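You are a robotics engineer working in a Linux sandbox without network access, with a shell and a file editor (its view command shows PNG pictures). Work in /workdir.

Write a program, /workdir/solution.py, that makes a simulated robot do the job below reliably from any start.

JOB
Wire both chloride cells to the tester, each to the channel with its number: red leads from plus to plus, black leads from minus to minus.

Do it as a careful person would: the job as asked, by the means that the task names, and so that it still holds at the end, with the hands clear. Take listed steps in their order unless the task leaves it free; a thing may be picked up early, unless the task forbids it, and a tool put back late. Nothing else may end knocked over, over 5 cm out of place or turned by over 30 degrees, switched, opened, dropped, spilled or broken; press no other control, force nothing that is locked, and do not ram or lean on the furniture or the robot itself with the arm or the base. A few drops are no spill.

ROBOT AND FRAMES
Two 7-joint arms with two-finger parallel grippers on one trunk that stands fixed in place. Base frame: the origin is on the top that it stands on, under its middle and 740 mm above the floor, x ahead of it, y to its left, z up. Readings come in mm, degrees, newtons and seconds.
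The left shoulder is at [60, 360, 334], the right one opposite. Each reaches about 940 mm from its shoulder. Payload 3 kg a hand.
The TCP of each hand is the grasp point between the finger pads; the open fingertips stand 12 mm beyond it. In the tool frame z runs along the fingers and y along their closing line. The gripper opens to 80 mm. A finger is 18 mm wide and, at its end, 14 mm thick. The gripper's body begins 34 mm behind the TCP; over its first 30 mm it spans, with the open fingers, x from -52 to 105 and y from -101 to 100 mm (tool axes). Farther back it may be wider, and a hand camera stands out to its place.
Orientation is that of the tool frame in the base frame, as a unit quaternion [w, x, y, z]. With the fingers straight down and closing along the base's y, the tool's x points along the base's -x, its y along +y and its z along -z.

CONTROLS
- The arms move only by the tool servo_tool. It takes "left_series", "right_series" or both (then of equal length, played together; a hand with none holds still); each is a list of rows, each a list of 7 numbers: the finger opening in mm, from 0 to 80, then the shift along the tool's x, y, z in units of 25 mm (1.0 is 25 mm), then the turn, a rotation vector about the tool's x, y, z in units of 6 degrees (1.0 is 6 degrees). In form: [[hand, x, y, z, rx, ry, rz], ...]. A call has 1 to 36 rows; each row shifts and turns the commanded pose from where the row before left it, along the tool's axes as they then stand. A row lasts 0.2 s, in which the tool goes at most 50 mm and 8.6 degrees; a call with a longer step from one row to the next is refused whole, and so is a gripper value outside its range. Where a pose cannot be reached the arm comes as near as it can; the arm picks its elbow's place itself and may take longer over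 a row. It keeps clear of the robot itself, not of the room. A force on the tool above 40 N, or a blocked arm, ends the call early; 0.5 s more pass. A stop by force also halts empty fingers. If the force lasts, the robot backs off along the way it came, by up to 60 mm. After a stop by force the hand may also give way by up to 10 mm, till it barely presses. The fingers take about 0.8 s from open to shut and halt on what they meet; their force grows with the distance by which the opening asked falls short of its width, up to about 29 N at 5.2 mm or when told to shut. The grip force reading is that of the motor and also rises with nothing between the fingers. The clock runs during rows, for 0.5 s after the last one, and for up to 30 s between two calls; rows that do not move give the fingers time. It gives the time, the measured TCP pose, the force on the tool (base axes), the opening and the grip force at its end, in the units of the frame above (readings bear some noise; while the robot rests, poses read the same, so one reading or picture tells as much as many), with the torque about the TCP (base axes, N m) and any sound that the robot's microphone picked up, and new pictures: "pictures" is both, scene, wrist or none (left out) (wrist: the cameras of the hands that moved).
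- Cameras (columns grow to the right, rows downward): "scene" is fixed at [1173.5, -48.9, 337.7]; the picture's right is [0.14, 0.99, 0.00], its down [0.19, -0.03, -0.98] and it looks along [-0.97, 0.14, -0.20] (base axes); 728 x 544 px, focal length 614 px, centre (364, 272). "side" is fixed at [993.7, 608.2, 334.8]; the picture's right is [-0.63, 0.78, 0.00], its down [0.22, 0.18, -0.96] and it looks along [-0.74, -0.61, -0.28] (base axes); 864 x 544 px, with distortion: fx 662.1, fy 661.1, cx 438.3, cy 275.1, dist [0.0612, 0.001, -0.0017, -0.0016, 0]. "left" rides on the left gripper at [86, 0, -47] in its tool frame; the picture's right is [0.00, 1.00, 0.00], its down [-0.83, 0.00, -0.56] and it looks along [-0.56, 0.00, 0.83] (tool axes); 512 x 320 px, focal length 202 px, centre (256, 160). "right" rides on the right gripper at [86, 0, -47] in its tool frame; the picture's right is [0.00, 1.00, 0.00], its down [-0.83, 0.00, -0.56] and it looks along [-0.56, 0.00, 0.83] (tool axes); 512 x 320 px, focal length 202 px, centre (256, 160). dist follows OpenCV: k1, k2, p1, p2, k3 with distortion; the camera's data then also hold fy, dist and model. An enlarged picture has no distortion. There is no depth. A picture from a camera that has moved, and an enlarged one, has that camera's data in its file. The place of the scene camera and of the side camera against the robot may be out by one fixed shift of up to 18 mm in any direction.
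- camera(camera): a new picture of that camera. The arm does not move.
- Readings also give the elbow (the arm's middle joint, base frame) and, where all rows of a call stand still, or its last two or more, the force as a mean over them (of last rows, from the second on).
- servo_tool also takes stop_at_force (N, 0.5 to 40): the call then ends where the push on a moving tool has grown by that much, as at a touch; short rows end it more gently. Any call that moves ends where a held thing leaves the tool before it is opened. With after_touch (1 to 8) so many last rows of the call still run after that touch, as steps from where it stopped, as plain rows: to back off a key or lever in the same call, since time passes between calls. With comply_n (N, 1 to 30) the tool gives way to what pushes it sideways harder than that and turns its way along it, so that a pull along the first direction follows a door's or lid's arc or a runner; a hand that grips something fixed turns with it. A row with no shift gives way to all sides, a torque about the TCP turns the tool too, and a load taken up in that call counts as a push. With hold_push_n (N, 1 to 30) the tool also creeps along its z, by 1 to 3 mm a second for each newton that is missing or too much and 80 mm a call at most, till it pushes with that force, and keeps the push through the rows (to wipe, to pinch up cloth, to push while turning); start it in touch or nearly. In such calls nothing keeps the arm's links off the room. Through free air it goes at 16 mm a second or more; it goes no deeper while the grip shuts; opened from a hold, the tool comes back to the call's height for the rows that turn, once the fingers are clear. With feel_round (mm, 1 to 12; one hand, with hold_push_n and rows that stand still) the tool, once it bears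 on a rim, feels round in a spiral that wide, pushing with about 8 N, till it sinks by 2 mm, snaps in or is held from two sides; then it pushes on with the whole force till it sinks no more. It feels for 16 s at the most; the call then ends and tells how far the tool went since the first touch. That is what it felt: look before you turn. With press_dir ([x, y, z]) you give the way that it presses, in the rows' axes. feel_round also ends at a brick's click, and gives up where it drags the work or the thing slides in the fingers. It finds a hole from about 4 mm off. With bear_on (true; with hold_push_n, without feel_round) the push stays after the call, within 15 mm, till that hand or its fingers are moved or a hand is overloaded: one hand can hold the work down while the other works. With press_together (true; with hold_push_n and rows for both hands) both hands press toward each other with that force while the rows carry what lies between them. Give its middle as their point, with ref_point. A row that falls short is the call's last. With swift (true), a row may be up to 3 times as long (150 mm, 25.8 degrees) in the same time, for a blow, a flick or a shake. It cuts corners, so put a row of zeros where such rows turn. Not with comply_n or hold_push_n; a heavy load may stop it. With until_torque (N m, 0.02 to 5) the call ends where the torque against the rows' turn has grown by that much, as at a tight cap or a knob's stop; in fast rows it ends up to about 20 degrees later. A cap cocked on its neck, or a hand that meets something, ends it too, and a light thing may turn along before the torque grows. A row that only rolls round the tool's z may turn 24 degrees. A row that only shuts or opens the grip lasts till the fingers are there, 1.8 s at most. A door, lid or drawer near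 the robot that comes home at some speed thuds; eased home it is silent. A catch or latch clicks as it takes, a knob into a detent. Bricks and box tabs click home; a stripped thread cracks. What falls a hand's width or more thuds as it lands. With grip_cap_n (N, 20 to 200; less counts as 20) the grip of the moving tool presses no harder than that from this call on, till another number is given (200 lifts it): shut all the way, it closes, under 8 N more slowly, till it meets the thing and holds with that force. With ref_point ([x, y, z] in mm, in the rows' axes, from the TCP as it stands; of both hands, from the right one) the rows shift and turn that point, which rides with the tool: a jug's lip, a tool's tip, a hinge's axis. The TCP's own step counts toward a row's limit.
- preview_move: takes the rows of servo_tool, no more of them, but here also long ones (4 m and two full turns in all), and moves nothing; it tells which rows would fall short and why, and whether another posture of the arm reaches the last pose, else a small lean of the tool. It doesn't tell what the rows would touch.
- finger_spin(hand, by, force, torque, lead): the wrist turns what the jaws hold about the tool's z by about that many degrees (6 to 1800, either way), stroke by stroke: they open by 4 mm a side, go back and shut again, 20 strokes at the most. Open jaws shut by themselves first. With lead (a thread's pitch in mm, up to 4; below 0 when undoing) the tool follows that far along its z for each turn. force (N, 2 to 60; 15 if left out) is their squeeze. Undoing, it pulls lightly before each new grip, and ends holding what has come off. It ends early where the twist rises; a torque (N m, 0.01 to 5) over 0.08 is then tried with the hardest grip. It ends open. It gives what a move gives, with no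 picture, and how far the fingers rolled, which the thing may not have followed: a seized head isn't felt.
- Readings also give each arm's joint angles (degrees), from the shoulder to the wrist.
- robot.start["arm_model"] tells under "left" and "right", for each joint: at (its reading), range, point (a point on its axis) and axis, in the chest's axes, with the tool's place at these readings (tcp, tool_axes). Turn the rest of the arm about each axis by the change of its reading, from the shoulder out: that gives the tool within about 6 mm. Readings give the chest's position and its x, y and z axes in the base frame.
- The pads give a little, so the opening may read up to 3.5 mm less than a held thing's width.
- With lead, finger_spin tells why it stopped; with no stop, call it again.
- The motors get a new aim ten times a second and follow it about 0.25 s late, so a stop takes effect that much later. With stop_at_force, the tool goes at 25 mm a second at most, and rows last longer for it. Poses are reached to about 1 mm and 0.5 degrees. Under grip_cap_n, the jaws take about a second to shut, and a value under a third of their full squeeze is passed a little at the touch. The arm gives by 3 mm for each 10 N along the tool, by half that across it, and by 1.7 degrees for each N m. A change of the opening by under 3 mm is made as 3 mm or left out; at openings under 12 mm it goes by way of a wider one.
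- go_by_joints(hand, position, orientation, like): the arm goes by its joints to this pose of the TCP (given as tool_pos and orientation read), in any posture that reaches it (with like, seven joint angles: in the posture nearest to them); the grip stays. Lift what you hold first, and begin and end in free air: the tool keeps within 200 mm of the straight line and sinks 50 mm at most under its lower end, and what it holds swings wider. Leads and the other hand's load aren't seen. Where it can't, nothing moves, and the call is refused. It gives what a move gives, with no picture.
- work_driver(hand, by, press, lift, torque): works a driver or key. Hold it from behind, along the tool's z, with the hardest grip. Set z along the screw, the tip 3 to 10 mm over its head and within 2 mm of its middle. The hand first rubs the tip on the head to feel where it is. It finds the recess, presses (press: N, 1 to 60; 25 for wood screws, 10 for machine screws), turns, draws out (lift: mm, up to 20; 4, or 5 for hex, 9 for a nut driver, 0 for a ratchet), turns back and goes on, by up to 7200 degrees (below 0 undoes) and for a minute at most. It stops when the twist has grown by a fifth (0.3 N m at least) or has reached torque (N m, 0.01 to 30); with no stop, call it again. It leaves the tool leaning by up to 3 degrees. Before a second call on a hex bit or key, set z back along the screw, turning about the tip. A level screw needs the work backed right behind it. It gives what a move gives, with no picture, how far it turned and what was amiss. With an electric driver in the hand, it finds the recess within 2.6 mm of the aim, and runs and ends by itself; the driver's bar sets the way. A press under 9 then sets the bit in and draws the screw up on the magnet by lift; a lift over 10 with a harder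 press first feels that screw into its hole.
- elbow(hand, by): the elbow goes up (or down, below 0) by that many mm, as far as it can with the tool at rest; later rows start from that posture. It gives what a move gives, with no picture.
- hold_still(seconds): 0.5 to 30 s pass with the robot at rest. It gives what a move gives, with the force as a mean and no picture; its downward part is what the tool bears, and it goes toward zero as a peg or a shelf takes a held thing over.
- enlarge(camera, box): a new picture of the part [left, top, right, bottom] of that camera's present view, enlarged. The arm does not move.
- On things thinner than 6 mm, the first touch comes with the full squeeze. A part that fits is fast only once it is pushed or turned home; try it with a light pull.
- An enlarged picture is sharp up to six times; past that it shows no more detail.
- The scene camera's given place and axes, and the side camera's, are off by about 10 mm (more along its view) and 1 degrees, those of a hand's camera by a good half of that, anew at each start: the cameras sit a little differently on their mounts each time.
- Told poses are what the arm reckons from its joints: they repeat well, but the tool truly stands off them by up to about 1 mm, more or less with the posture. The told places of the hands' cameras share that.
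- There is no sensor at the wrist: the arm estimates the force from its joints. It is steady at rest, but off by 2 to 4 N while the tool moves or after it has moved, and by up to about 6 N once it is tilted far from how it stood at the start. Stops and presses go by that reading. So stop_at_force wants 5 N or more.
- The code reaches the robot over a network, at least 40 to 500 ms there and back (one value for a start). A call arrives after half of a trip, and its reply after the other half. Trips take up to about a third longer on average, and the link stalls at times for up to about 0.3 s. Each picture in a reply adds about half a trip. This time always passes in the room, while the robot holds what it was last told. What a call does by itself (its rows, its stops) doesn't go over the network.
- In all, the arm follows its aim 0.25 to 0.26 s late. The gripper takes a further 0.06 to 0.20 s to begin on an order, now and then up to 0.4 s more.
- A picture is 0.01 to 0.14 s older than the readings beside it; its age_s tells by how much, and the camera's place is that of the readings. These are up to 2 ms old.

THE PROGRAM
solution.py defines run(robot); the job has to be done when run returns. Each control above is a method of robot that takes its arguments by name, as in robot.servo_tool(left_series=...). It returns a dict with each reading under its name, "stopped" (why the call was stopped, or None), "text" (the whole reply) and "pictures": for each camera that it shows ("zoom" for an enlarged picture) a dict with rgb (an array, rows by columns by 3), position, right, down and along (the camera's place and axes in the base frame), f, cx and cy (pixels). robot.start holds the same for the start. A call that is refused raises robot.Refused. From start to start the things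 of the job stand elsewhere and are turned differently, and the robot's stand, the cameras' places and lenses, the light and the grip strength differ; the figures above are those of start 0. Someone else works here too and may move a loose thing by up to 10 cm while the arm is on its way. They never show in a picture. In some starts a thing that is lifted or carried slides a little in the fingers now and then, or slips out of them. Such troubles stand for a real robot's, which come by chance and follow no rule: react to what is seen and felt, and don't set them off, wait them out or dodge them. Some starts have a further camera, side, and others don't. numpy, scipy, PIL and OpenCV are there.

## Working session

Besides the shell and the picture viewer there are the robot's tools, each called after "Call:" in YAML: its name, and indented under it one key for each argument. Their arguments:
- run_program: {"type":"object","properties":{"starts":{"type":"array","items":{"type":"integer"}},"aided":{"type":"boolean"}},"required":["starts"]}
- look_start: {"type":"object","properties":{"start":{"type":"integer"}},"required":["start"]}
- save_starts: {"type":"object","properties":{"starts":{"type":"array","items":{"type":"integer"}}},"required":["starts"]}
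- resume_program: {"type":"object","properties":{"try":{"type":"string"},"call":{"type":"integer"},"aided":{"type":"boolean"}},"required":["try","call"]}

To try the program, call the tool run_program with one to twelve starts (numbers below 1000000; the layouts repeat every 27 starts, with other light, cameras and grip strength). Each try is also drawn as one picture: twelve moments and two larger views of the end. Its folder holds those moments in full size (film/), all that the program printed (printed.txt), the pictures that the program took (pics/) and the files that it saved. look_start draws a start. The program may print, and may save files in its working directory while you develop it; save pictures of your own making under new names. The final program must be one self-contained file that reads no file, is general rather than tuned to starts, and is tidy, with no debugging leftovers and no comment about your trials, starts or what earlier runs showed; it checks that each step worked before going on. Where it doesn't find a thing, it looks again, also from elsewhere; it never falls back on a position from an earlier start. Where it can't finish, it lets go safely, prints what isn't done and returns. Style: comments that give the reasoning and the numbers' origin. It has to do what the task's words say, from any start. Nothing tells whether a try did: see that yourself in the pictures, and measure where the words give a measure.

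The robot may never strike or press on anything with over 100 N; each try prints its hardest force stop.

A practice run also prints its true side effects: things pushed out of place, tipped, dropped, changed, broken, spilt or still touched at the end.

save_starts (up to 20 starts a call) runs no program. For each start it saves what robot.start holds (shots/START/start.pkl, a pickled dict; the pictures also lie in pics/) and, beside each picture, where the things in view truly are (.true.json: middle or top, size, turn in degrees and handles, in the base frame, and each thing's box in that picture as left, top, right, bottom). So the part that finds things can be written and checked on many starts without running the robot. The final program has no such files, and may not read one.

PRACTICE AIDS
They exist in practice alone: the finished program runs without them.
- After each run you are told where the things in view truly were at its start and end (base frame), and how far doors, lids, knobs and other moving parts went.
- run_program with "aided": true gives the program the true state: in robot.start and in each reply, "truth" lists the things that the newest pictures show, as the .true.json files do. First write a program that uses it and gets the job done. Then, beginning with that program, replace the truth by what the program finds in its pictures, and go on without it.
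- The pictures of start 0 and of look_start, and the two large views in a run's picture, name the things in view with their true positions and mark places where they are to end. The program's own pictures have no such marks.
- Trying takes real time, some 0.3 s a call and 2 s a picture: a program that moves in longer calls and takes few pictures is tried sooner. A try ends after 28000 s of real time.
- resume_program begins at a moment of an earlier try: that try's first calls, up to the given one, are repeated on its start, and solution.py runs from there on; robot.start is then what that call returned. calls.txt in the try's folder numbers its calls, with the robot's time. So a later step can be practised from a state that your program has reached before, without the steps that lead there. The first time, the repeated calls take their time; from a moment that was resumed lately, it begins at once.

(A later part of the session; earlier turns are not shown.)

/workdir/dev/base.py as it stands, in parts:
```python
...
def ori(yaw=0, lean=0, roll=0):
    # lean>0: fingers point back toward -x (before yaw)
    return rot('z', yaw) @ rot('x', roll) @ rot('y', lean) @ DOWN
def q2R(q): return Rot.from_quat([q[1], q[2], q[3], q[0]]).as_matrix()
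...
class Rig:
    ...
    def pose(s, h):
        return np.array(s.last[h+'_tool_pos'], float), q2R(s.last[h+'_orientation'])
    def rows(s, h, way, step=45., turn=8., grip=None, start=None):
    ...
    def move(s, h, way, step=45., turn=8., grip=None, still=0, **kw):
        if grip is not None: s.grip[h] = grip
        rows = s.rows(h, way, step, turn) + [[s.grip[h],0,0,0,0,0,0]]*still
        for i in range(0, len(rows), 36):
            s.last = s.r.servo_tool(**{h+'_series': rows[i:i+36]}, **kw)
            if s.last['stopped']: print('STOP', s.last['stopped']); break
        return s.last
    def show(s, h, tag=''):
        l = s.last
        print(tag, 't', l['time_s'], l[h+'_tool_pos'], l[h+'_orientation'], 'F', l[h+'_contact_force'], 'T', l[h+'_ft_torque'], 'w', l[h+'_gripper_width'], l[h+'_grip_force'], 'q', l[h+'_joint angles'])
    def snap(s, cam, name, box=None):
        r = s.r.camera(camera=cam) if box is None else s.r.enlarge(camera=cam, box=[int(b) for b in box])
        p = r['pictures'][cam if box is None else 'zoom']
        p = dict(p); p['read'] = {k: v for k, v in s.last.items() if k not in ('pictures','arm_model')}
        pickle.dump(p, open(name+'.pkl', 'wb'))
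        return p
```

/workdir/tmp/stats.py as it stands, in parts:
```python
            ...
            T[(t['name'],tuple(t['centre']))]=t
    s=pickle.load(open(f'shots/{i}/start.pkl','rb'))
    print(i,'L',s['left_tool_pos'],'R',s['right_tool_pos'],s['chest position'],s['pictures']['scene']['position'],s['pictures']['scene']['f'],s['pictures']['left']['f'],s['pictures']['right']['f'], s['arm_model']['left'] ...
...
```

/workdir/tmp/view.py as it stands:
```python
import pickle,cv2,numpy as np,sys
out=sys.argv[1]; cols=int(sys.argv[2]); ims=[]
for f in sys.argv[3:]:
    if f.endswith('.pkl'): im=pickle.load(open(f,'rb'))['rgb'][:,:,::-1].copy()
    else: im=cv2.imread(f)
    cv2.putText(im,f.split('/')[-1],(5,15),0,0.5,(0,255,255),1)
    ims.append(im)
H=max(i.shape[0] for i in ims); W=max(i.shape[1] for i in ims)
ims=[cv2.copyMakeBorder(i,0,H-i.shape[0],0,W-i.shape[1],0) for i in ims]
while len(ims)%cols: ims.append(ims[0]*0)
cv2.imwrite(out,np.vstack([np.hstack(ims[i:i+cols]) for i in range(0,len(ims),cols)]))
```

View /workdir/tmp/v.png

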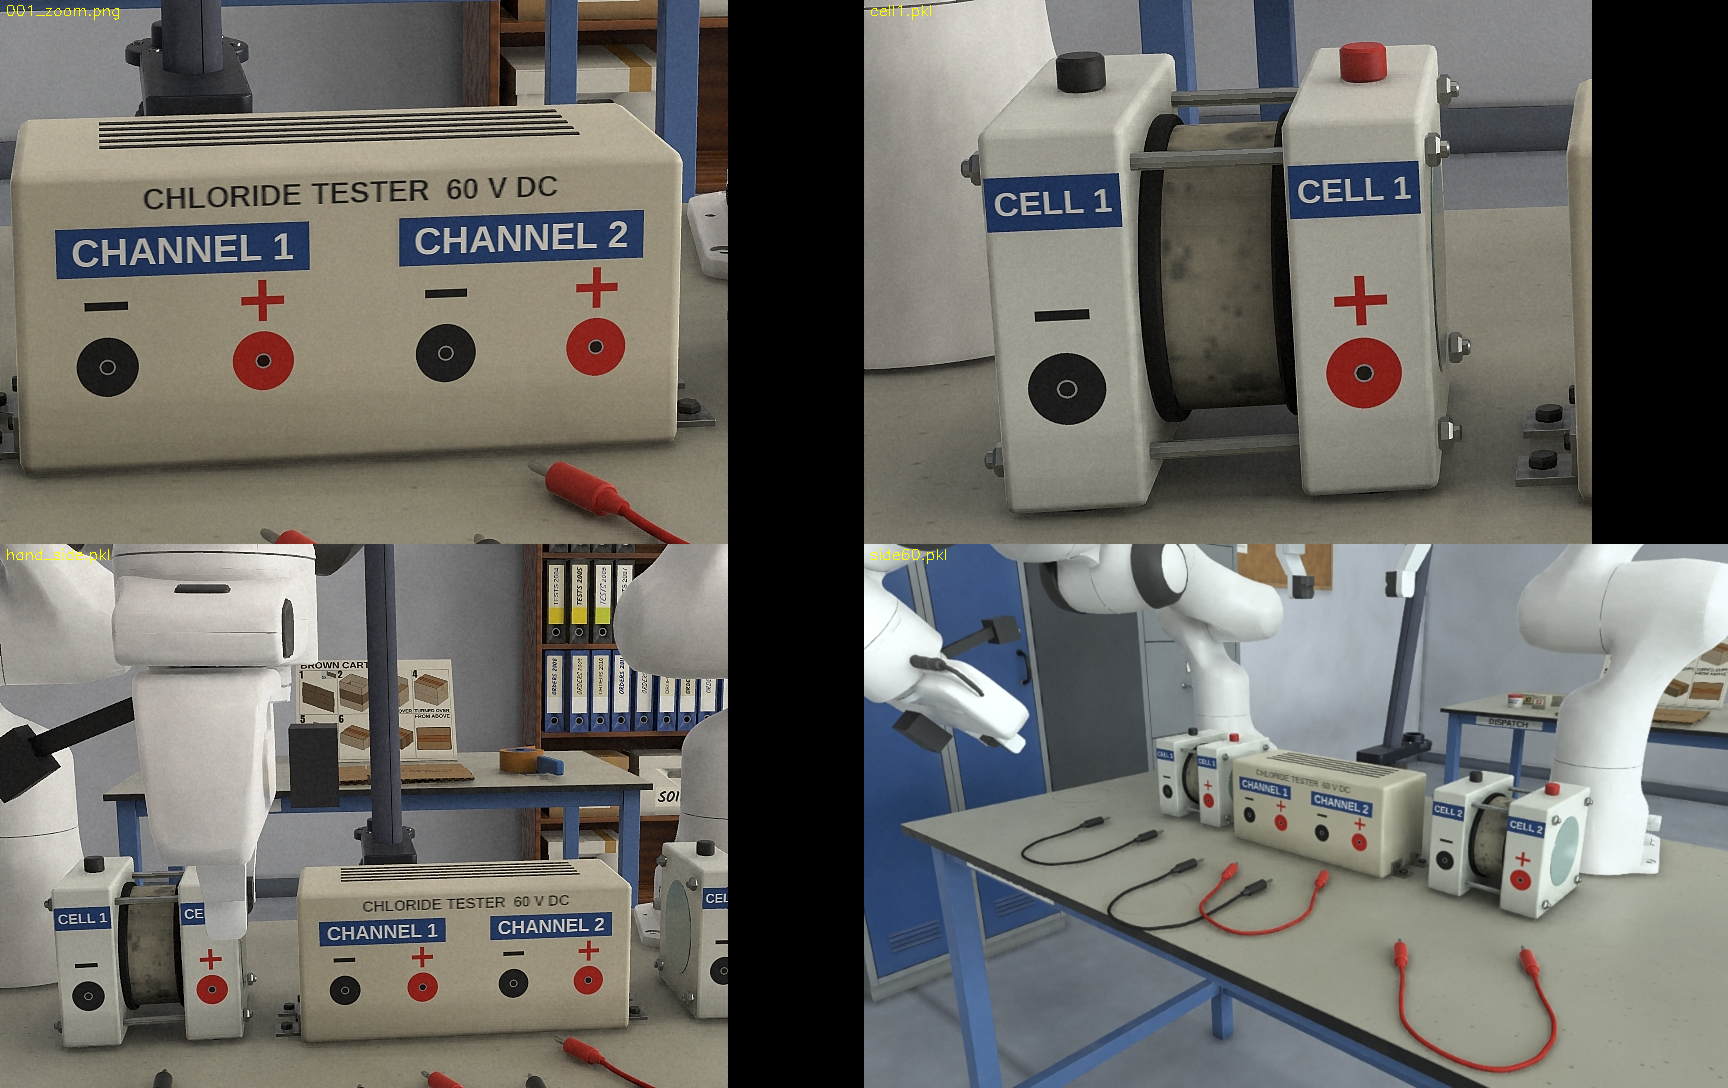

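View /workdir/tmp/v2.png

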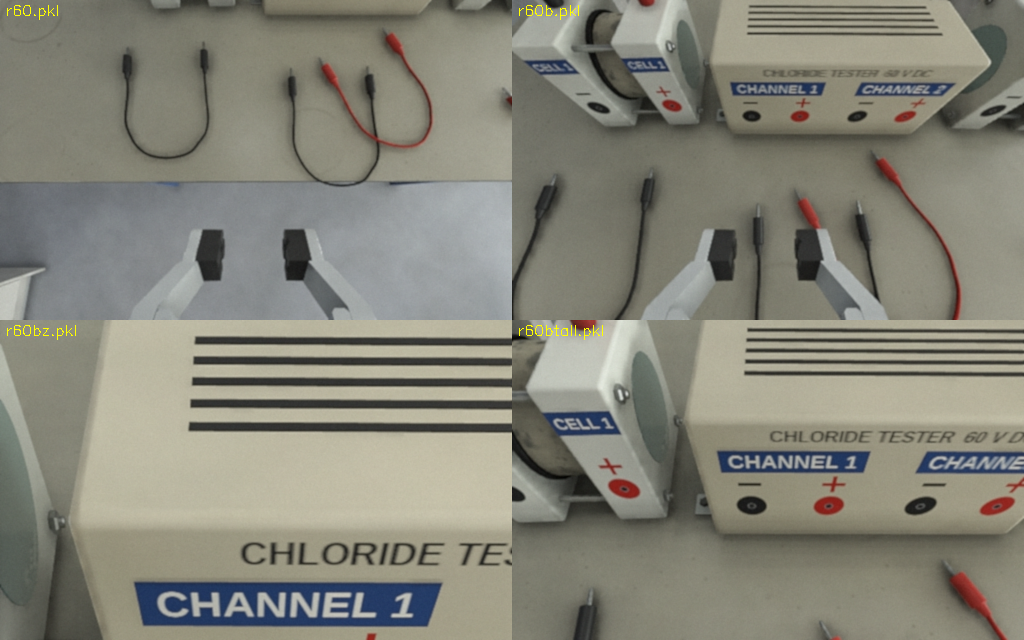

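```bash
cd /workdir; cat > tmp/geo.py <<'E'
import pickle,numpy as np,json
def ray(p,u,v):
    d=p['along']+p['right']*(u-p['cx'])/p['f']+p['down']*(v-p['cy'])/p['f']; return d
def hit(p,u,v,n,c):
    d=ray(p,u,v); n=np.array(n,float); t=(c-n@p['position'])/(n@d); return p['position']+t*d
E
python3 - <<'E'
import sys; sys.path.insert(0,'/workdir/tmp')
from geo import *
p=pickle.load(open('/workdir/runs/002_start0/hand_side.pkl','rb'))
t0=hit(p,226,939-544,[1,0,0],650+22); print(t0)
def T(u,v,x):
    q=hit(p,u,v-544,[1,0,0],650+x)-t0; return round(-q[1],1), round(-q[2]+12,1)
print('finger',T(206,939,22),T(246,939,22))
print('body',T(162,865,95),T(250,862,95),T(133,690,100),T(275,680,100))
print('box',T(292,808,17),T(340,806,17),T(339,727,17))
print('cam',T(3,802,15),T(60,768,15),T(28,726,15),T(-28,760,15))
p=pickle.load(open('/workdir/runs/002_start0/cell1.pkl','rb'))
for n,(u,v) in dict(bl=(1012,512),tl=(980,133),br=(1438,488),tr=(1430,120),m=(1067,389),mL=(1028,389),mR=(1106,389),mT=(1067,353),mB=(1067,425),pl=(1364,373),rimL=(1057,389),rimR=(1077,389)).items(): print(n,hit(p,u-864,v,[1,0,0],300).round(1))
p=json.load(open('/workdir/runs/002_start0/pics/001_zoom.json')); p={k:np.array(v) for k,v in p.items()}
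for n,(u,v) in dict(bl=(24,474),tl=(12,178),br=(676,440),tr=(682,155),a=(107,367),b=(263,360),c=(445,353),d=(595,346),aL=(76,367),aR=(139,367)).items(): print(n,hit(p,u,v,[1,0,0],303).round(1))
E
```

```text
[672.         -93.13901681 201.29545687]
finger (np.float64(8.9), np.float64(11.6)) (np.float64(-8.9), np.float64(12.4))
body (np.float64(16.1), np.float64(-38.0)) (np.float64(-16.8), np.float64(-38.2)) (np.float64(22.1), np.float64(-104.3)) (np.float64(-28.9), np.float64(-107.7))
box (np.float64(-31.5), np.float64(-46.9)) (np.float64(-53.1), np.float64(-47.4)) (np.float64(-53.6), np.float64(-83.3))
cam (np.float64(93.5), np.float64(-52.1)) (np.float64(68.5), np.float64(-66.6)) (np.float64(80.5), np.float64(-85.1)) (np.float64(104.8), np.float64(-70.7))
bl [ 300.  -254.1   16.2]
tl [ 300.  -255.   144.7]
br [ 300.  -116.1   17.2]
tr [ 300.  -113.5  144.3]
m [ 300.  -233.9   57.8]
mL [ 300.  -246.1   58.3]
mR [ 300.  -221.6   57.2]
mT [ 300.  -233.1   70. ]
mB [ 300.  -234.7   45.4]
pl [ 300.  -138.6   58.8]
rimL [ 300.  -237.    57.9]
rimR [ 300.  -230.7   57.6]
bl [303.  -67.9  10.4]
tl [303.  -68.8 133.9]
br [303.  204.6  10.7]
tr [303.  203.8 134.3]
a [303.  -33.4  54.2]
b [303.   29.8  54.2]
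c [303.  105.2  53.7]
d [303.  168.6  53.8]
aL [303.  -45.8  54.8]
aR [303.  -20.6  53.6]
```

```bash
cd /workdir; cat > dev/e2.py <<'E'
def proj(p, X):
    d = np.array(X,float)-p['position']; z = d@p['along']
    return np.array([p['cx']+p['f']*(d@p['right'])/z, p['cy']+p['f']*(d@p['down'])/z])
def campose(g,h):
    p,R=g.pose(h)
    return dict(position=p+R@[86,0,-47], right=R@[0,1,0], down=R@[-.8264,0,-.5632], along=R@[-.5632,0,.8264], f=201.6,cx=256,cy=160)
def zoom(g,h,name,X,k):
    u,v=proj(campose(g,h),X); w,hh=256/k,160/k
    u=np.clip(u,w,512-w); v=np.clip(v,hh,320-hh)
    return g.snap(h,name,[u-w,v-hh,u+w,v+hh])
def run(robot):
    g = Rig(robot); h='right'
    S=np.array([302,-157,43.])
    for i,(p,R) in enumerate([([450,-157,120],ori(0,55)),([420,-210,80],ori(0,45)),([420,-100,80],ori(0,45)),([400,-157,55],ori(0,42)),([430,-100,120],ori(25,50)),([430,-220,120],ori(-25,50))]):
        g.move(h,[(p,R)],grip=30); g.show(h)
        g.snap(h,'s%d'%i); zoom(g,h,'sz%d'%i,S,4)
    R=ori(4,42); c=np.array([403,-181,6.5])
    g.move(h,[(c+[10,0,40],R)]); g.show(h)
    g.snap(h,'p0'); zoom(g,h,'pz0',c,2.2)
    r=g.move(h,[(c+[0,0,0],R)],step=5,stop_at_force=6); g.show(h); print(r['text'][-400:])
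    p,_=g.pose(h)
    g.move(h,[(p+[0,0,2],R)]); g.show(h)
    zoom(g,h,'pz1',c,2)
    g.move(h,[],grip=0,still=3); g.show(h)
    zoom(g,h,'pz2',c,2)
    g.move(h,[([420,-157,60],ori(0,42))],step=15); g.show(h)
    g.snap(h,'p3')
    p,_=g.pose(h)
    zoom(g,h,'pz3',p+[-8,0,-8],2)
    u,v=proj(robot.start['pictures']['side'],p); g.snap('side','side3',[u-72,v-45,u+72,v+45])
    u,v=proj(robot.start['pictures']['scene'],p); g.snap('scene','scene3',[u-72,v-45,u+72,v+45])
    print([t for t in robot.camera(camera='scene')['truth'] if 'black plug' in t['name']])
E
cat dev/base.py dev/e2.py > solution.py
```

```text
(no output)
```

Call:
run_program:
  starts: [0]
  aided: true

```text
start 0: the program ran to its end; ended at 19 s after 32 calls; force stops 0; side effects: cl black1 lead b is still touched; picture: runs/003_start0/film.png
truly, at the start (base frame, mm): black lead middle [509.0, -234.0, 3.0]; black plug middle [408.0, -304.0, 7.0], turned 94.0 degrees; black plug middle [399.0, -181.0, 7.0], turned 94.0 degrees; red lead middle [492.0, 121.0, 4.0]; red plug middle [425.0, 19.0, 7.0], turned 116.0 degrees; red plug middle [369.0, 129.0, 7.0], turned 117.0 degrees; black lead middle [551.0, 26.0, 3.0]; black plug middle [447.0, -40.0, 7.0], turned 92.0 degrees; black plug middle [443.0, 84.0, 7.0], turned 92.0 degrees; red lead middle [534.0, 419.0, 3.0]; red plug middle [477.0, 310.0, 7.0], turned 122.0 degrees; red plug middle [411.0, 415.0, 7.0], turned 122.0 degrees; chloride cell middle [242.0, 318.0, 72.0], turned 88.0 degrees; chloride cell middle [235.0, -205.0, 72.0], turned 92.0 degrees
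truly, at the end (base frame, mm): black lead middle [514.0, -228.0, 15.0]; black plug middle [408.0, -304.0, 7.0], turned 94.0 degrees; black plug middle [414.0, -158.0, 50.0], turned 91.0 degrees; red lead middle [492.0, 121.0, 4.0]; red plug middle [425.0, 19.0, 7.0], turned 116.0 degrees; red plug middle [369.0, 129.0, 7.0], turned 117.0 degrees; black lead middle [551.0, 26.0, 3.0]; black plug middle [447.0, -40.0, 7.0], turned 92.0 degrees; black plug middle [443.0, 84.0, 7.0], turned 92.0 degrees; red lead middle [534.0, 419.0, 3.0]; red plug middle [477.0, 310.0, 7.0], turned 122.0 degrees; red plug middle [411.0, 415.0, 7.0], turned 122.0 degrees; chloride cell middle [235.0, -205.0, 72.0], turned 92.0 degrees; chloride cell middle [242.0, 318.0, 72.0], turned 88.0 degrees
8, -0.001, 0.925, -0.004] F [-0.8, -0.4, -0.1] T [0.18, -0.08, -0.09] w 30.0 0.0 q [20.5, 30.3, 8.0, 117.7, 16.1, 73.5, 18.3]
 t 6.0 [399.2, -157.7, 54.6] [-0.362, 0.001, 0.932, 0.005] F [-2.0, 1.9, -0.1] T [-0.03, 0.01, 0.16] w 30.0 0.1 q [17.7, 27.0, 6.1, 128.2, 15.2, 65.1, 12.7]
 t 7.7 [429.8, -99.9, 120.5] [-0.41, -0.195, 0.886, -0.097] F [-0.4, 0.2, -1.0] T [-0.07, 0.09, -0.05] w 30.0 0.1 q [24.0, 32.5, 9.5, 107.1, 1.6, 90.2, 8.8]
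 t 10.1 [430.3, -219.7, 118.7] [-0.414, 0.195, 0.884, 0.094] F [-2.6, 3.2, 0.1] T [-0.18, -0.08, 0.15] w 30.0 0.1 q [8.6, 20.8, 0.4, 127.8, 26.2, 77.6, 17.2]
 t 11.9 [413.2, -180.6, 46.6] [-0.36, -0.035, 0.932, -0.013] F [-0.8, 0.9, 0.9] T [0.17, -0.05, 0.09] w 30.0 0.0 q [17.4, 28.8, 4.5, 126.2, 10.6, 66.1, 9.8]
STOP stopped in row 9 (right hand): the force on the tool changed by as much as was asked; the commanded pose now lies on the row's line, as far along as the tool got
 t 14.6 [405.4, -181.1, 15.3] [-0.357, -0.031, 0.934, -0.013] F [0.7, 0.6, 0.9] T [0.15, 0.13, 0.02] w 30.0 0.4 q [17.6, 32.5, 4.6, 126.8, 11.0, 61.5, 9.7]
7.6, 32.5, 4.6, 126.8, 11.0, 61.5, 9.7]
right_elbow: [286.0, -281.9, 557.0]
right joints allow a turn about the tool's z of: [140.0, -270.0]
chest position: [0.0, 0.1, 333.8]
chest axes: [[1.0, 0.0, 0.0], [0.0, 1.0, 0.0], [0.0, 0.0, 1.0]]
stopped in row 9 (right hand): the force on the tool changed by as much as was asked; the commanded pose now lies on the row's line, as far along as the tool got
 t 15.3 [405.3, -181.0, 17.2] [-0.357, -0.031, 0.934, -0.013] F [1.1, 0.9, -1.4] T [0.12, 0.33, -0.03] w 30.0 0.1 q [17.6, 32.1, 4.6, 126.9, 11.0, 61.7, 9.7]
 t 17.1 [405.3, -181.0, 17.1] [-0.357, -0.031, 0.934, -0.013] F [1.1, 0.9, -1.4] T [0.12, 0.33, -0.02] w 11.8 29.0 q [17.6, 32.2, 4.6, 126.9, 11.0, 61.7, 9.8]
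 t 18.6 [420.1, -157.6, 60.7] [-0.358, -0.002, 0.934, 0.002] F [-0.2, -0.2, -1.7] T [0.0, 0.03, -0.18] w 11.8 28.9 q [17.4, 28.1, 5.6, 124.6, 13.9, 67.4, 13.0]
[{'name': 'black plug', 'centre': [408.0, -304.0, 7.0], 'size': [13.0, 13.0, 58.0], 'yaw': 94.0, 'tilt': 90, 'foot_top_z': [0.0, 13.0]}, {'name': 'black plug', 'centre': [414.0, -158.0, 50.0], 'size': [13.0, 13.0, 58.0], 'yaw': 91.0, 'tilt': 90, 'foot_top_z': [43.0, 57.0]}, {'name': 'black plug', 'centre': [447.0, -40.0, 7.0], 'size': [13.0, 13.0, 58.0], 'yaw': 92.0, 'tilt': 90, 'foot_top_z': [0.0, 13.0]}, {'name': 'black plug', 'centre': [443.0, 84.0, 7.0], 'size': [13.0, 13.0, 58.0], 'yaw': 92.0, 'tilt': 90, 'foot_top_z': [0.0, 13.0]}]
```

```bash
cd /workdir/runs/003_start0; python3 ../../tmp/view.py ../../tmp/v.png 3 s0.pkl sz0.pkl s3.pkl sz3.pkl sz1.pkl sz4.pkl p0.pkl pz0.pkl pz1.pkl pz2.pkl p3.pkl pz3.pkl;  python3 ../../tmp/view.py ../../tmp/v2.png 2 side3.pkl scene3.pkl
```

```text
(no output)
```

View /workdir/tmp/v.png

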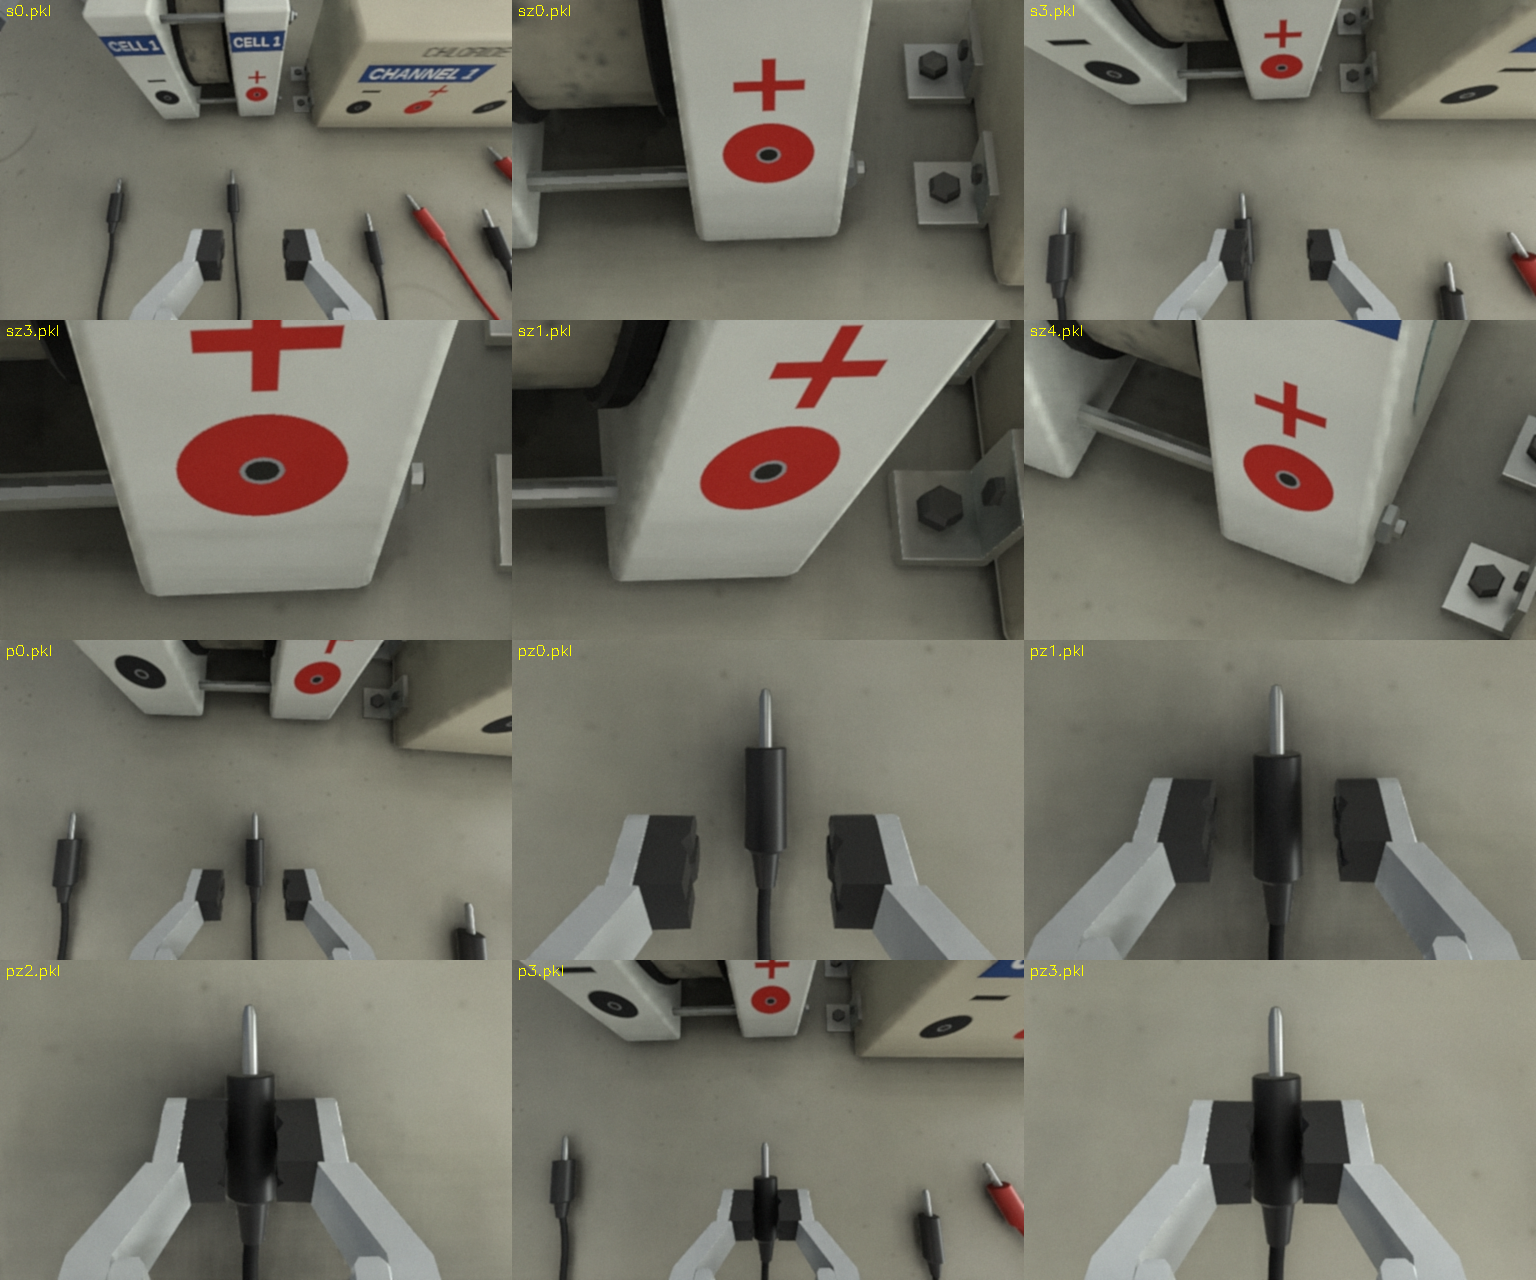

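View /workdir/tmp/v2.png

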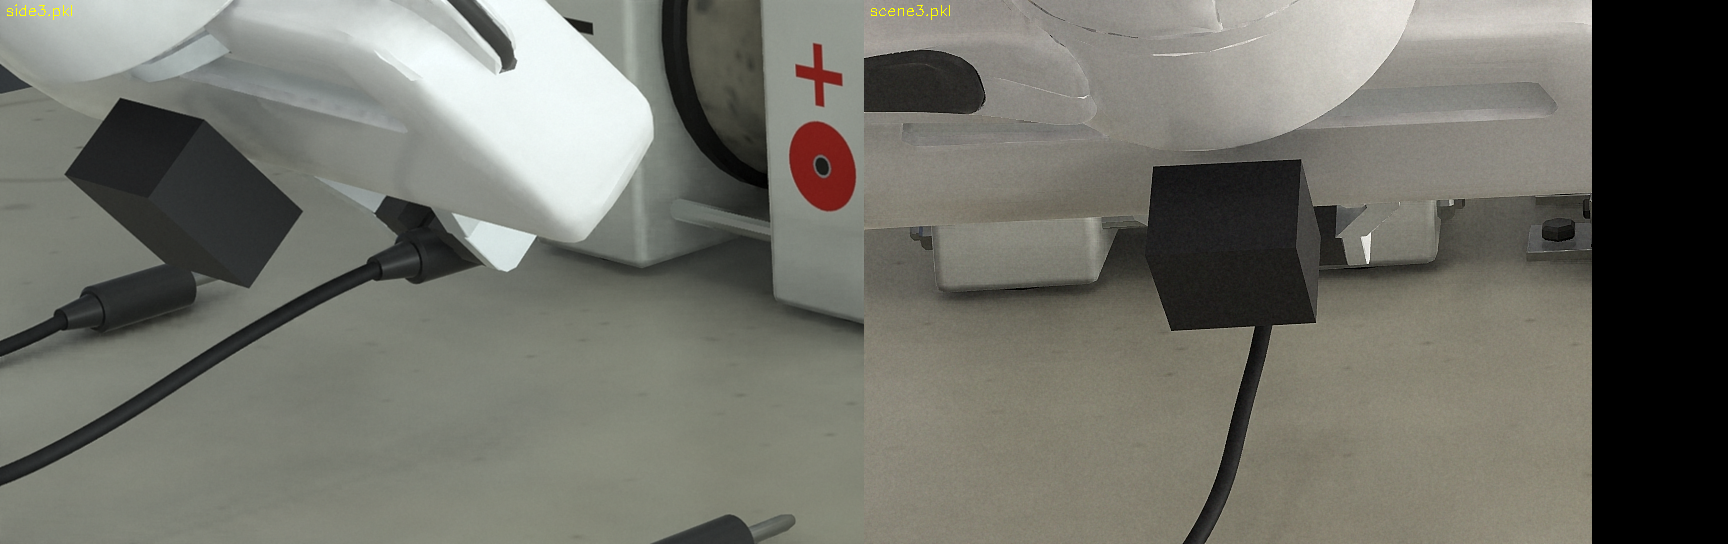

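```bash
cd /workdir; python3 - <<'E'
import pickle,cv2,numpy as np,sys
sys.path.insert(0,'dev')
from base import *
ims=[]
for i in range(12):
    s=pickle.load(open(f'shots/{i}/start.pkl','rb'))
    for h in ('left','right'):
        p=s['pictures'][h]; R=q2R(s[h+'_orientation'])
        print(i,h,(R.T@(p['position']-s[h+'_tool_pos'])).round(1),(R.T@p['along']).round(3),(R.T@p['right']).round(3),p['f'],p['cx'],p['cy'],p.get('dist'))
        im=p['rgb'][160:,:,::-1].copy(); cv2.putText(im,f'{i} {h}',(5,20),0,.6,(0,255,255),2); ims.append(im[:,64:448])
cv2.imwrite('tmp/v.png',np.vstack([np.hstack(ims[i:i+4]) for i in range(0,24,4)]))
E
```

```text
0 left [ 86.7  -0.6 -46.4] [-0.563 -0.     0.826] [-0.  1.  0.] 201.6 256.0 160.0 None
0 right [ 84.9  -0.1 -47.8] [-0.563 -0.     0.826] [-0.  1.  0.] 201.6 256.0 160.0 None
1 left [ 84.7  -1.1 -46.6] [-0.563 -0.002  0.827] [-0.001  1.     0.002] 201.6 256.0 160.0 None
1 right [ 86.2   1.  -48.1] [-0.563 -0.001  0.827] [0.001 1.    0.002] 201.6 256.0 160.0 None
2 left [ 86.9   0.6 -46.6] [-0.562  0.001  0.827] [-0.     1.    -0.002] 201.6 256.0 160.0 None
2 right [ 85.5  -0.7 -47.5] [-0.562  0.002  0.827] [ 0.     1.    -0.002] 201.6 256.0 160.0 None
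3 left [ 86.6   0.2 -46.8] [-0.563 -0.001  0.826] [-0.     1.     0.001] 201.6 256.0 160.0 None
3 right [ 85.3  -0.5 -47.8] [-0.563 -0.     0.826] [-0.  1.  0.] 201.6 256.0 160.0 None
4 left [ 86.1   0.8 -46.3] [-0.563  0.001  0.826] [0.001 1.    0.   ] 201.6 256.0 160.0 None
4 right [ 85.5  -0.6 -48. ] [-0.562  0.     0.827] [0.002 1.    0.001] 201.6 256.0 160.0 None
5 left [ 86.3  -1.  -46.3] [-0.562  0.     0.827] [0.001 1.    0.   ] 201.6 256.0 160.0 None
5 right [ 85.4   0.6 -48.1] [-0.562  0.     0.827] [0.002 1.    0.001] 201.6 256.0 160.0 None
6 left [ 85.8  -1.  -46.6] [-0.562 -0.001  0.827] [-0.001  1.     0.   ] 201.6 256.0 160.0 None
6 right [ 85.6   0.5 -48. ] [-0.562 -0.002  0.827] [-0.002  1.     0.001] 201.6 256.0 160.0 None
7 left [ 86.7   1.  -45.9] [-0.562 -0.002  0.827] [-0.002  1.     0.001] 201.6 256.0 160.0 None
7 right [ 85.5  -0.9 -48.2] [-0.563 -0.001  0.827] [-0.001  1.     0.001] 201.6 256.0 160.0 None
8 left [ 86.2  -1.2 -46.3] [-0.563  0.     0.826] [0. 1. 0.] 201.6 256.0 160.0 None
8 right [ 85.6   0.8 -48. ] [-0.563  0.001  0.826] [0.002 1.    0.   ] 201.6 256.0 160.0 None
9 left [ 86.5  -0.9 -46.3] [-0.561 -0.     0.828] [-0.001  1.    -0.001] 201.6 256.0 160.0 None
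9 right [ 85.5   0.6 -48. ] [-0.56  -0.001  0.828] [-0.001  1.     0.   ] 201.6 256.0 160.0 None
10 left [ 85.1   0.4 -46.4] [-0.564  0.     0.826] [ 0.  1. -0.] 201.6 256.0 160.0 None
10 right [ 86.2   0.2 -47.8] [-0.563 -0.001  0.826] [-0.002  1.     0.   ] 201.6 256.0 160.0 None
11 left [ 85.6  -1.  -46.4] [-0.564  0.     0.826] [-0.001  1.    -0.001] 201.6 256.0 160.0 None
11 right [ 85.9   0.5 -47.9] [-0.563  0.     0.826] [ 0.     1.    -0.001] 201.6 256.0 160.0 None
```

View /workdir/tmp/v.png

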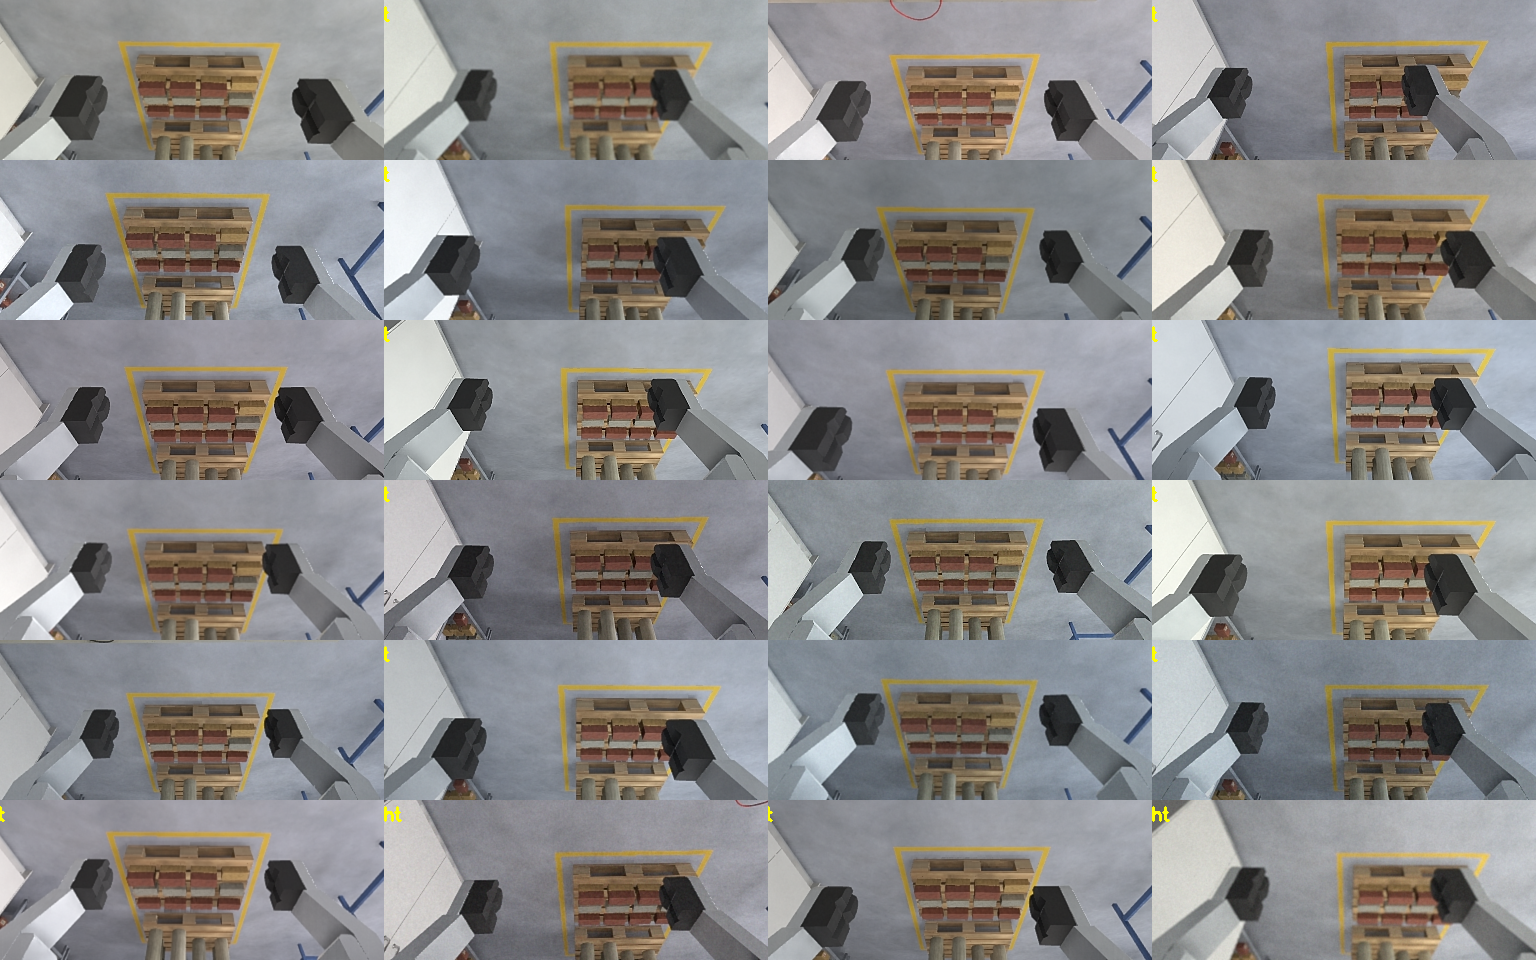

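```bash
cd /workdir; cat > dev/t_cal.py <<'E'
import sys,pickle,cv2,numpy as np
sys.path.insert(0,'dev')
from base import *
from scipy.optimize import least_squares
from scipy.ndimage import map_coordinates
D='runs/003_start0/'
P=[pickle.load(open(D+'sz%d.pkl'%i,'rb')) for i in range(6)]
obs=[]
for p in P:
    im=p['rgb'].astype(float); g=im[...,1]
    m=((im[...,0]>1.8*im[...,1])&(im[...,0]>60)).astype(np.uint8)
    cs,_=cv2.findContours(m,cv2.RETR_EXTERNAL,cv2.CHAIN_APPROX_NONE)
    c=max(cs,key=cv2.contourArea); (x,y),(a,b),t=cv2.fitEllipse(c)
    th=np.linspace(0,2*np.pi,72,endpoint=False); t=np.radians(t)
    e=np.stack([a/2*np.cos(th),b/2*np.sin(th)],1); n=np.stack([np.cos(th)/a,np.sin(th)/b],1); n/=np.linalg.norm(n,axis=1)[:,None]
    M=np.array([[np.cos(t),-np.sin(t)],[np.sin(t),np.cos(t)]]); e=e@M.T+[x,y]; n=n@M.T
    s=np.arange(-6,6.01,.25); q=e[:,None]+n[:,None]*s[None,:,None]
    pr=map_coordinates(g,[q[...,1],q[...,0]],order=1)
    lo=pr[:,:6].mean(1); hi=pr[:,-6:].mean(1)
    off=6-((pr-lo[:,None])/(hi-lo)[:,None]).mean(1)*12.25+.125
    obs.append(e+n*off[:,None]+.5)
    R=q2R(p['read']['right_orientation']); print((R.T@(p['position']-p['read']['right_tool_pos'])).round(1), p['read']['right_tool_pos'],p['f'])
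def cam(p,m,mode):
    if mode==0: C=np.stack([p['right'],p['down'],p['along']],1); o=p['position']
    else:
        R=q2R(p['read']['right_orientation']); C=R@np.array([[0,1,0],[-.8264,0,-.5632],[-.5632,0,.8264]]).T; o=p['read']['right_tool_pos']+R@[85.5,0,-47.5]
    return o+C@m[:3], C@Rot.from_rotvec(np.radians(m[3:6])).as_matrix()
for mode in (0,1):
  def res(x):
    out=[]
    c=x[6:9]; n=np.array([np.cos(x[9]),np.sin(x[9]),0])
    for p,o in zip(P,obs):
        o0,C=cam(p,x[:6],mode)
        d=np.c_[(o-[p['cx'],p['cy']])/p['f'],np.ones(len(o))]@C.T
        X=o0+d*((c-o0)@n/(d@n))[:,None]
        out.append(np.linalg.norm(X-c,axis=1)-x[10])
    return np.concatenate(out)
  r=least_squares(res,[0,0,0,0,0,0,300,-157,43,0,12.5])
  print(r.x.round(2),np.degrees(r.x[9]),[round(float(np.std(k)),3) for k in r.fun.reshape(6,-1)])
E
python3 dev/t_cal.py
```

```text
[ 85.4   0.9 -48.1] [449.6, -157.5, 120.3] 806.4
[ 85.6   0.6 -47.9] [420.2, -210.2, 79.7] 806.4
[ 85.8  -0.3 -48.4] [419.7, -98.7, 79.5] 806.4
[ 85.6   0.5 -48.2] [399.2, -157.7, 54.6] 806.4
[ 85.6  -0.  -47.9] [429.8, -99.9, 120.5] 806.4
[ 85.9   0.9 -48.4] [430.3, -219.7, 118.7] 806.4
[ 5.7000e-01 -1.8700e+00 -3.8800e+00 -5.6000e-01  1.9000e-01  1.4000e-01
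  2.9976e+02 -1.5482e+02  4.4000e+01  4.0000e-02  1.2180e+01] 2.276513314777949 [0.038, 0.129, 0.12, 0.099, 0.08, 0.063]
[ 4.2000e-01 -1.6300e+00 -5.5800e+00 -8.0000e-02  4.0000e-01  4.9000e-01
  2.9854e+02 -1.5432e+02  4.5890e+01  3.0000e-02  1.2120e+01] 1.8359232170552644 [0.272, 0.145, 0.169, 0.166, 0.101, 0.122]
```

```bash
cd /workdir; tail -8 runs/003_start0/calls.txt | cut -c1-150; cat > dev/e3.py <<'E'
def proj(p, X):
    d = np.array(X,float)-p['position']; z = d@p['along']
    return np.array([p['cx']+p['f']*(d@p['right'])/z, p['cy']+p['f']*(d@p['down'])/z])
def campose(g,h):
    p,R=g.pose(h)
    return dict(position=p+R@[86,0,-47], right=R@[0,1,0], down=R@[-.8264,0,-.5632], along=R@[-.5632,0,.8264], f=201.6,cx=256,cy=160)
def zoom(g,h,name,X,k):
    u,v=proj(campose(g,h),X); w,hh=256/k,160/k
    u=np.clip(u,w,512-w); v=np.clip(v,hh,320-hh)
    return g.snap(h,name,[u-w,v-hh,u+w,v+hh])
def tr(robot):
    for t in robot.camera(camera='side')['truth']:
        if (t['name']=='black plug' and t['centre'][2]>20) or (t['name']=='chloride cell' and t['centre'][1]<0): print('   ',t['name'],t['centre'],t['yaw'],t['tilt'],t['foot_top_z'])
def run(robot):
    g = Rig(robot); h='right'; g.grip[h]=0
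    if 'right_tool_pos' not in g.last: g.last=robot.hold_still(seconds=.5)
    R=ori(2,42); n=np.array([np.cos(.035),np.sin(.035),0])
    T=np.array([298.5,-154.8,54.6])+35.1*n
    g.move(h,[(T+n*25,R)],step=15); g.move(h,[(T+n*25,R)]); g.show(h)
    zoom(g,h,'a',T-n*22-[0,0,10],2)
    g.move(h,[(T+n*3,R)],step=15); g.show(h)
    zoom(g,h,'b',T-n*22-[0,0,10],2)
    d=(R.T@(-n)*1.5/25).tolist()
    for i in range(19):
        g.last=robot.servo_tool(right_series=[[0,*d,0,0,0]]+[[0]*7]*3); l=g.last
        print(i,round(-3+1.5*(i+1),1),(T-l['right_tool_pos']).round(1),l['right_contact_force'],l['right_gripper_width'],l['stopped'],[k for k in l if 'sound' in k or 'click' in k or 'hear' in k])
        if i%6==5: tr(robot)
    print(l['text'])
    zoom(g,h,'c',T-n*22-[0,0,10],2)
    tr(robot)
E
cat dev/base.py dev/e3.py > solution.py
```

```text
25 17.1 s servo_tool
26 17.2 s enlarge
27 18.6 s servo_tool
28 18.7 s camera
29 18.9 s enlarge
30 19.0 s enlarge
31 19.1 s enlarge
32 19.3 s camera
```

Call:
resume_program:
  try: "003_start0"
  call: 27
  aided: true

```text
start 0: the program ran to its end; ended at 50 s after 29 calls; force stops 0; side effects: cl black1 lead b is still touched; picture: runs/004_start0/film.png
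truly, at the start (base frame, mm): black lead middle [509.0, -234.0, 3.0]; black plug middle [408.0, -304.0, 7.0], turned 94.0 degrees; black plug middle [399.0, -181.0, 7.0], turned 94.0 degrees; red lead middle [492.0, 121.0, 4.0]; red plug middle [425.0, 19.0, 7.0], turned 116.0 degrees; red plug middle [369.0, 129.0, 7.0], turned 117.0 degrees; black lead middle [551.0, 26.0, 3.0]; black plug middle [447.0, -40.0, 7.0], turned 92.0 degrees; black plug middle [443.0, 84.0, 7.0], turned 92.0 degrees; red lead middle [534.0, 419.0, 3.0]; red plug middle [477.0, 310.0, 7.0], turned 122.0 degrees; red plug middle [411.0, 415.0, 7.0], turned 122.0 degrees; chloride cell middle [242.0, 318.0, 72.0], turned 88.0 degrees; chloride cell middle [235.0, -205.0, 72.0], turned 92.0 degrees
truly, at the end (base frame, mm): black lead middle [451.0, -194.0, 15.0]; black plug middle [408.0, -307.0, 6.0], turned 114.0 degrees; black plug middle [309.0, -154.0, 45.0], turned 92.0 degrees; red lead middle [492.0, 121.0, 4.0]; red plug middle [425.0, 19.0, 7.0], turned 116.0 degrees; red plug middle [369.0, 129.0, 7.0], turned 117.0 degrees; black lead middle [551.0, 26.0, 3.0]; black plug middle [447.0, -40.0, 7.0], turned 92.0 degrees; black plug middle [443.0, 84.0, 7.0], turned 92.0 degrees; red lead middle [534.0, 419.0, 3.0]; red plug middle [477.0, 310.0, 7.0], turned 122.0 degrees; red plug middle [411.0, 415.0, 7.0], turned 122.0 degrees; chloride cell middle [235.0, -205.0, 72.0], turned 93.0 degrees; chloride cell middle [242.0, 318.0, 72.0], turned 88.0 degrees
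.9, 54.7] [-0.359, -0.018, 0.933, -0.008] F [-0.1, 0.0, 0.1] T [0.24, 0.13, -0.03] w 11.8 28.9 q [19.7, 21.6, 8.7, 138.7, 16.6, 59.7, 13.1]
0 -1.5 [-2.1 -0.7  0.2] [0.2, -0.6, 0.8] 11.8 None []
1 0.0 [-0.2 -0.2  0.2] [0.5, -0.3, 1.0] 11.8 None []
2 1.5 [ 1.4 -0.4 -0.4] [0.6, 0.0, -0.1] 11.8 None []
3 3.0 [ 2.4 -0.6 -0.3] [1.0, 0.1, 0.7] 11.8 None []
4 4.5 [ 4.1 -0.2 -0.4] [2.1, 0.1, 0.4] 11.8 None []
5 6.0 [ 4.7 -0.3 -0.6] [3.8, -0.8, -0.2] 11.8 None []
    black plug [322.0, -154.0, 45.0] 93.0 90 [38.0, 52.0]
    chloride cell [235.0, -205.0, 72.0] 92.0 0 [0.0, 144.0]
6 7.5 [ 5.5 -0.1 -0.8] [5.0, 1.3, -1.1] 11.8 None []
7 9.0 [ 6.5 -0.1 -0.9] [6.8, -1.2, -1.5] 11.8 None []
8 10.5 [ 9.4  0.1 -0.7] [4.0, 0.5, 0.2] 11.8 None []
9 12.0 [10.9  0.3 -0.5] [3.9, -0.3, 1.0] 11.8 None []
10 13.5 [11.5  0.2 -0.6] [6.0, 0.0, 0.8] 11.8 None []
11 15.0 [12.1  0.2 -0.7] [7.9, 2.6, 0.0] 11.8 None []
    black plug [315.0, -154.0, 45.0] 92.0 90 [38.0, 52.0]
    chloride cell [235.0, -205.0, 72.0] 92.0 0 [0.0, 144.0]
12 16.5 [12.6  0.2 -0.8] [10.1, 1.8, -0.8] 11.8 None []
13 18.0 [12.9  0.5 -0.9] [11.6, 1.0, 1.4] 11.8 None []
14 19.5 [13.4  0.5 -1. ] [13.9, 0.3, 1.2] 11.8 None []
15 21.0 [13.9  0.5 -1.3] [15.9, -0.1, 0.2] 11.8 None []
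16 22.5 [18.1  0.5 -0.9] [10.6, -0.4, 1.5] 11.8 None ['heard']
17 24.0 [18.1  0.5 -1. ] [13.2, 1.1, 0.9] 11.8 None []
    black plug [309.0, -154.0, 45.0] 92.0 90 [38.0, 52.0]
    chloride cell [235.0, -205.0, 72.0] 92.0 0 [0.0, 144.0]
18 25.5 [18.6  0.1 -1.1] [17.3, 1.1, -0.7] 11.8 None []
time_s: 49.2
left_tool_pos: [551.6, 287.7, 355.1]
left_orientation: [0.0, 0.0, 1.0, 0.0]
left_contact_force: [-0.5, 1.4, 0.6]
left_mean force: [-0.46, 1.45, 0.56]
left_ft_torque: [-0.33, 0.11, 0.08]
left_gripper_width: 79.9
left_grip_force: 0.1
left_joint angles: [5.4, -9.6, 2.8, 126.1, 0.5, 63.6, 7.9]
left_elbow: [88.1, 353.1, 659.0]
right_tool_pos: [315.0, -153.7, 55.7]
right_orientation: [-0.351, -0.017, 0.936, -0.006]
right_contact_force: [17.3, 1.1, -0.7]
right_mean force: [17.27, 1.08, -0.68]
right_ft_torque: [0.26, 0.02, -0.02]
right_gripper_width: 11.8
right_grip_force: 29.2
right_joint angles: [20.1, 18.9, 9.8, 143.1, 18.3, 56.7, 13.0]
right_elbow: [223.8, -284.9, 607.1]
right joints allow a turn about the tool's z of: [110.0, -280.0]
chest position: [0.0, 0.1, 333.8]
chest axes: [[1.0, 0.0, 0.0], [0.0, 1.0, 0.0], [0.0, 0.0, 1.0]]
    black plug [309.0, -154.0, 45.0] 92.0 90 [38.0, 52.0]
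    chloride cell [235.0, -205.0, 72.0] 93.0 0 [0.0, 144.0]
```

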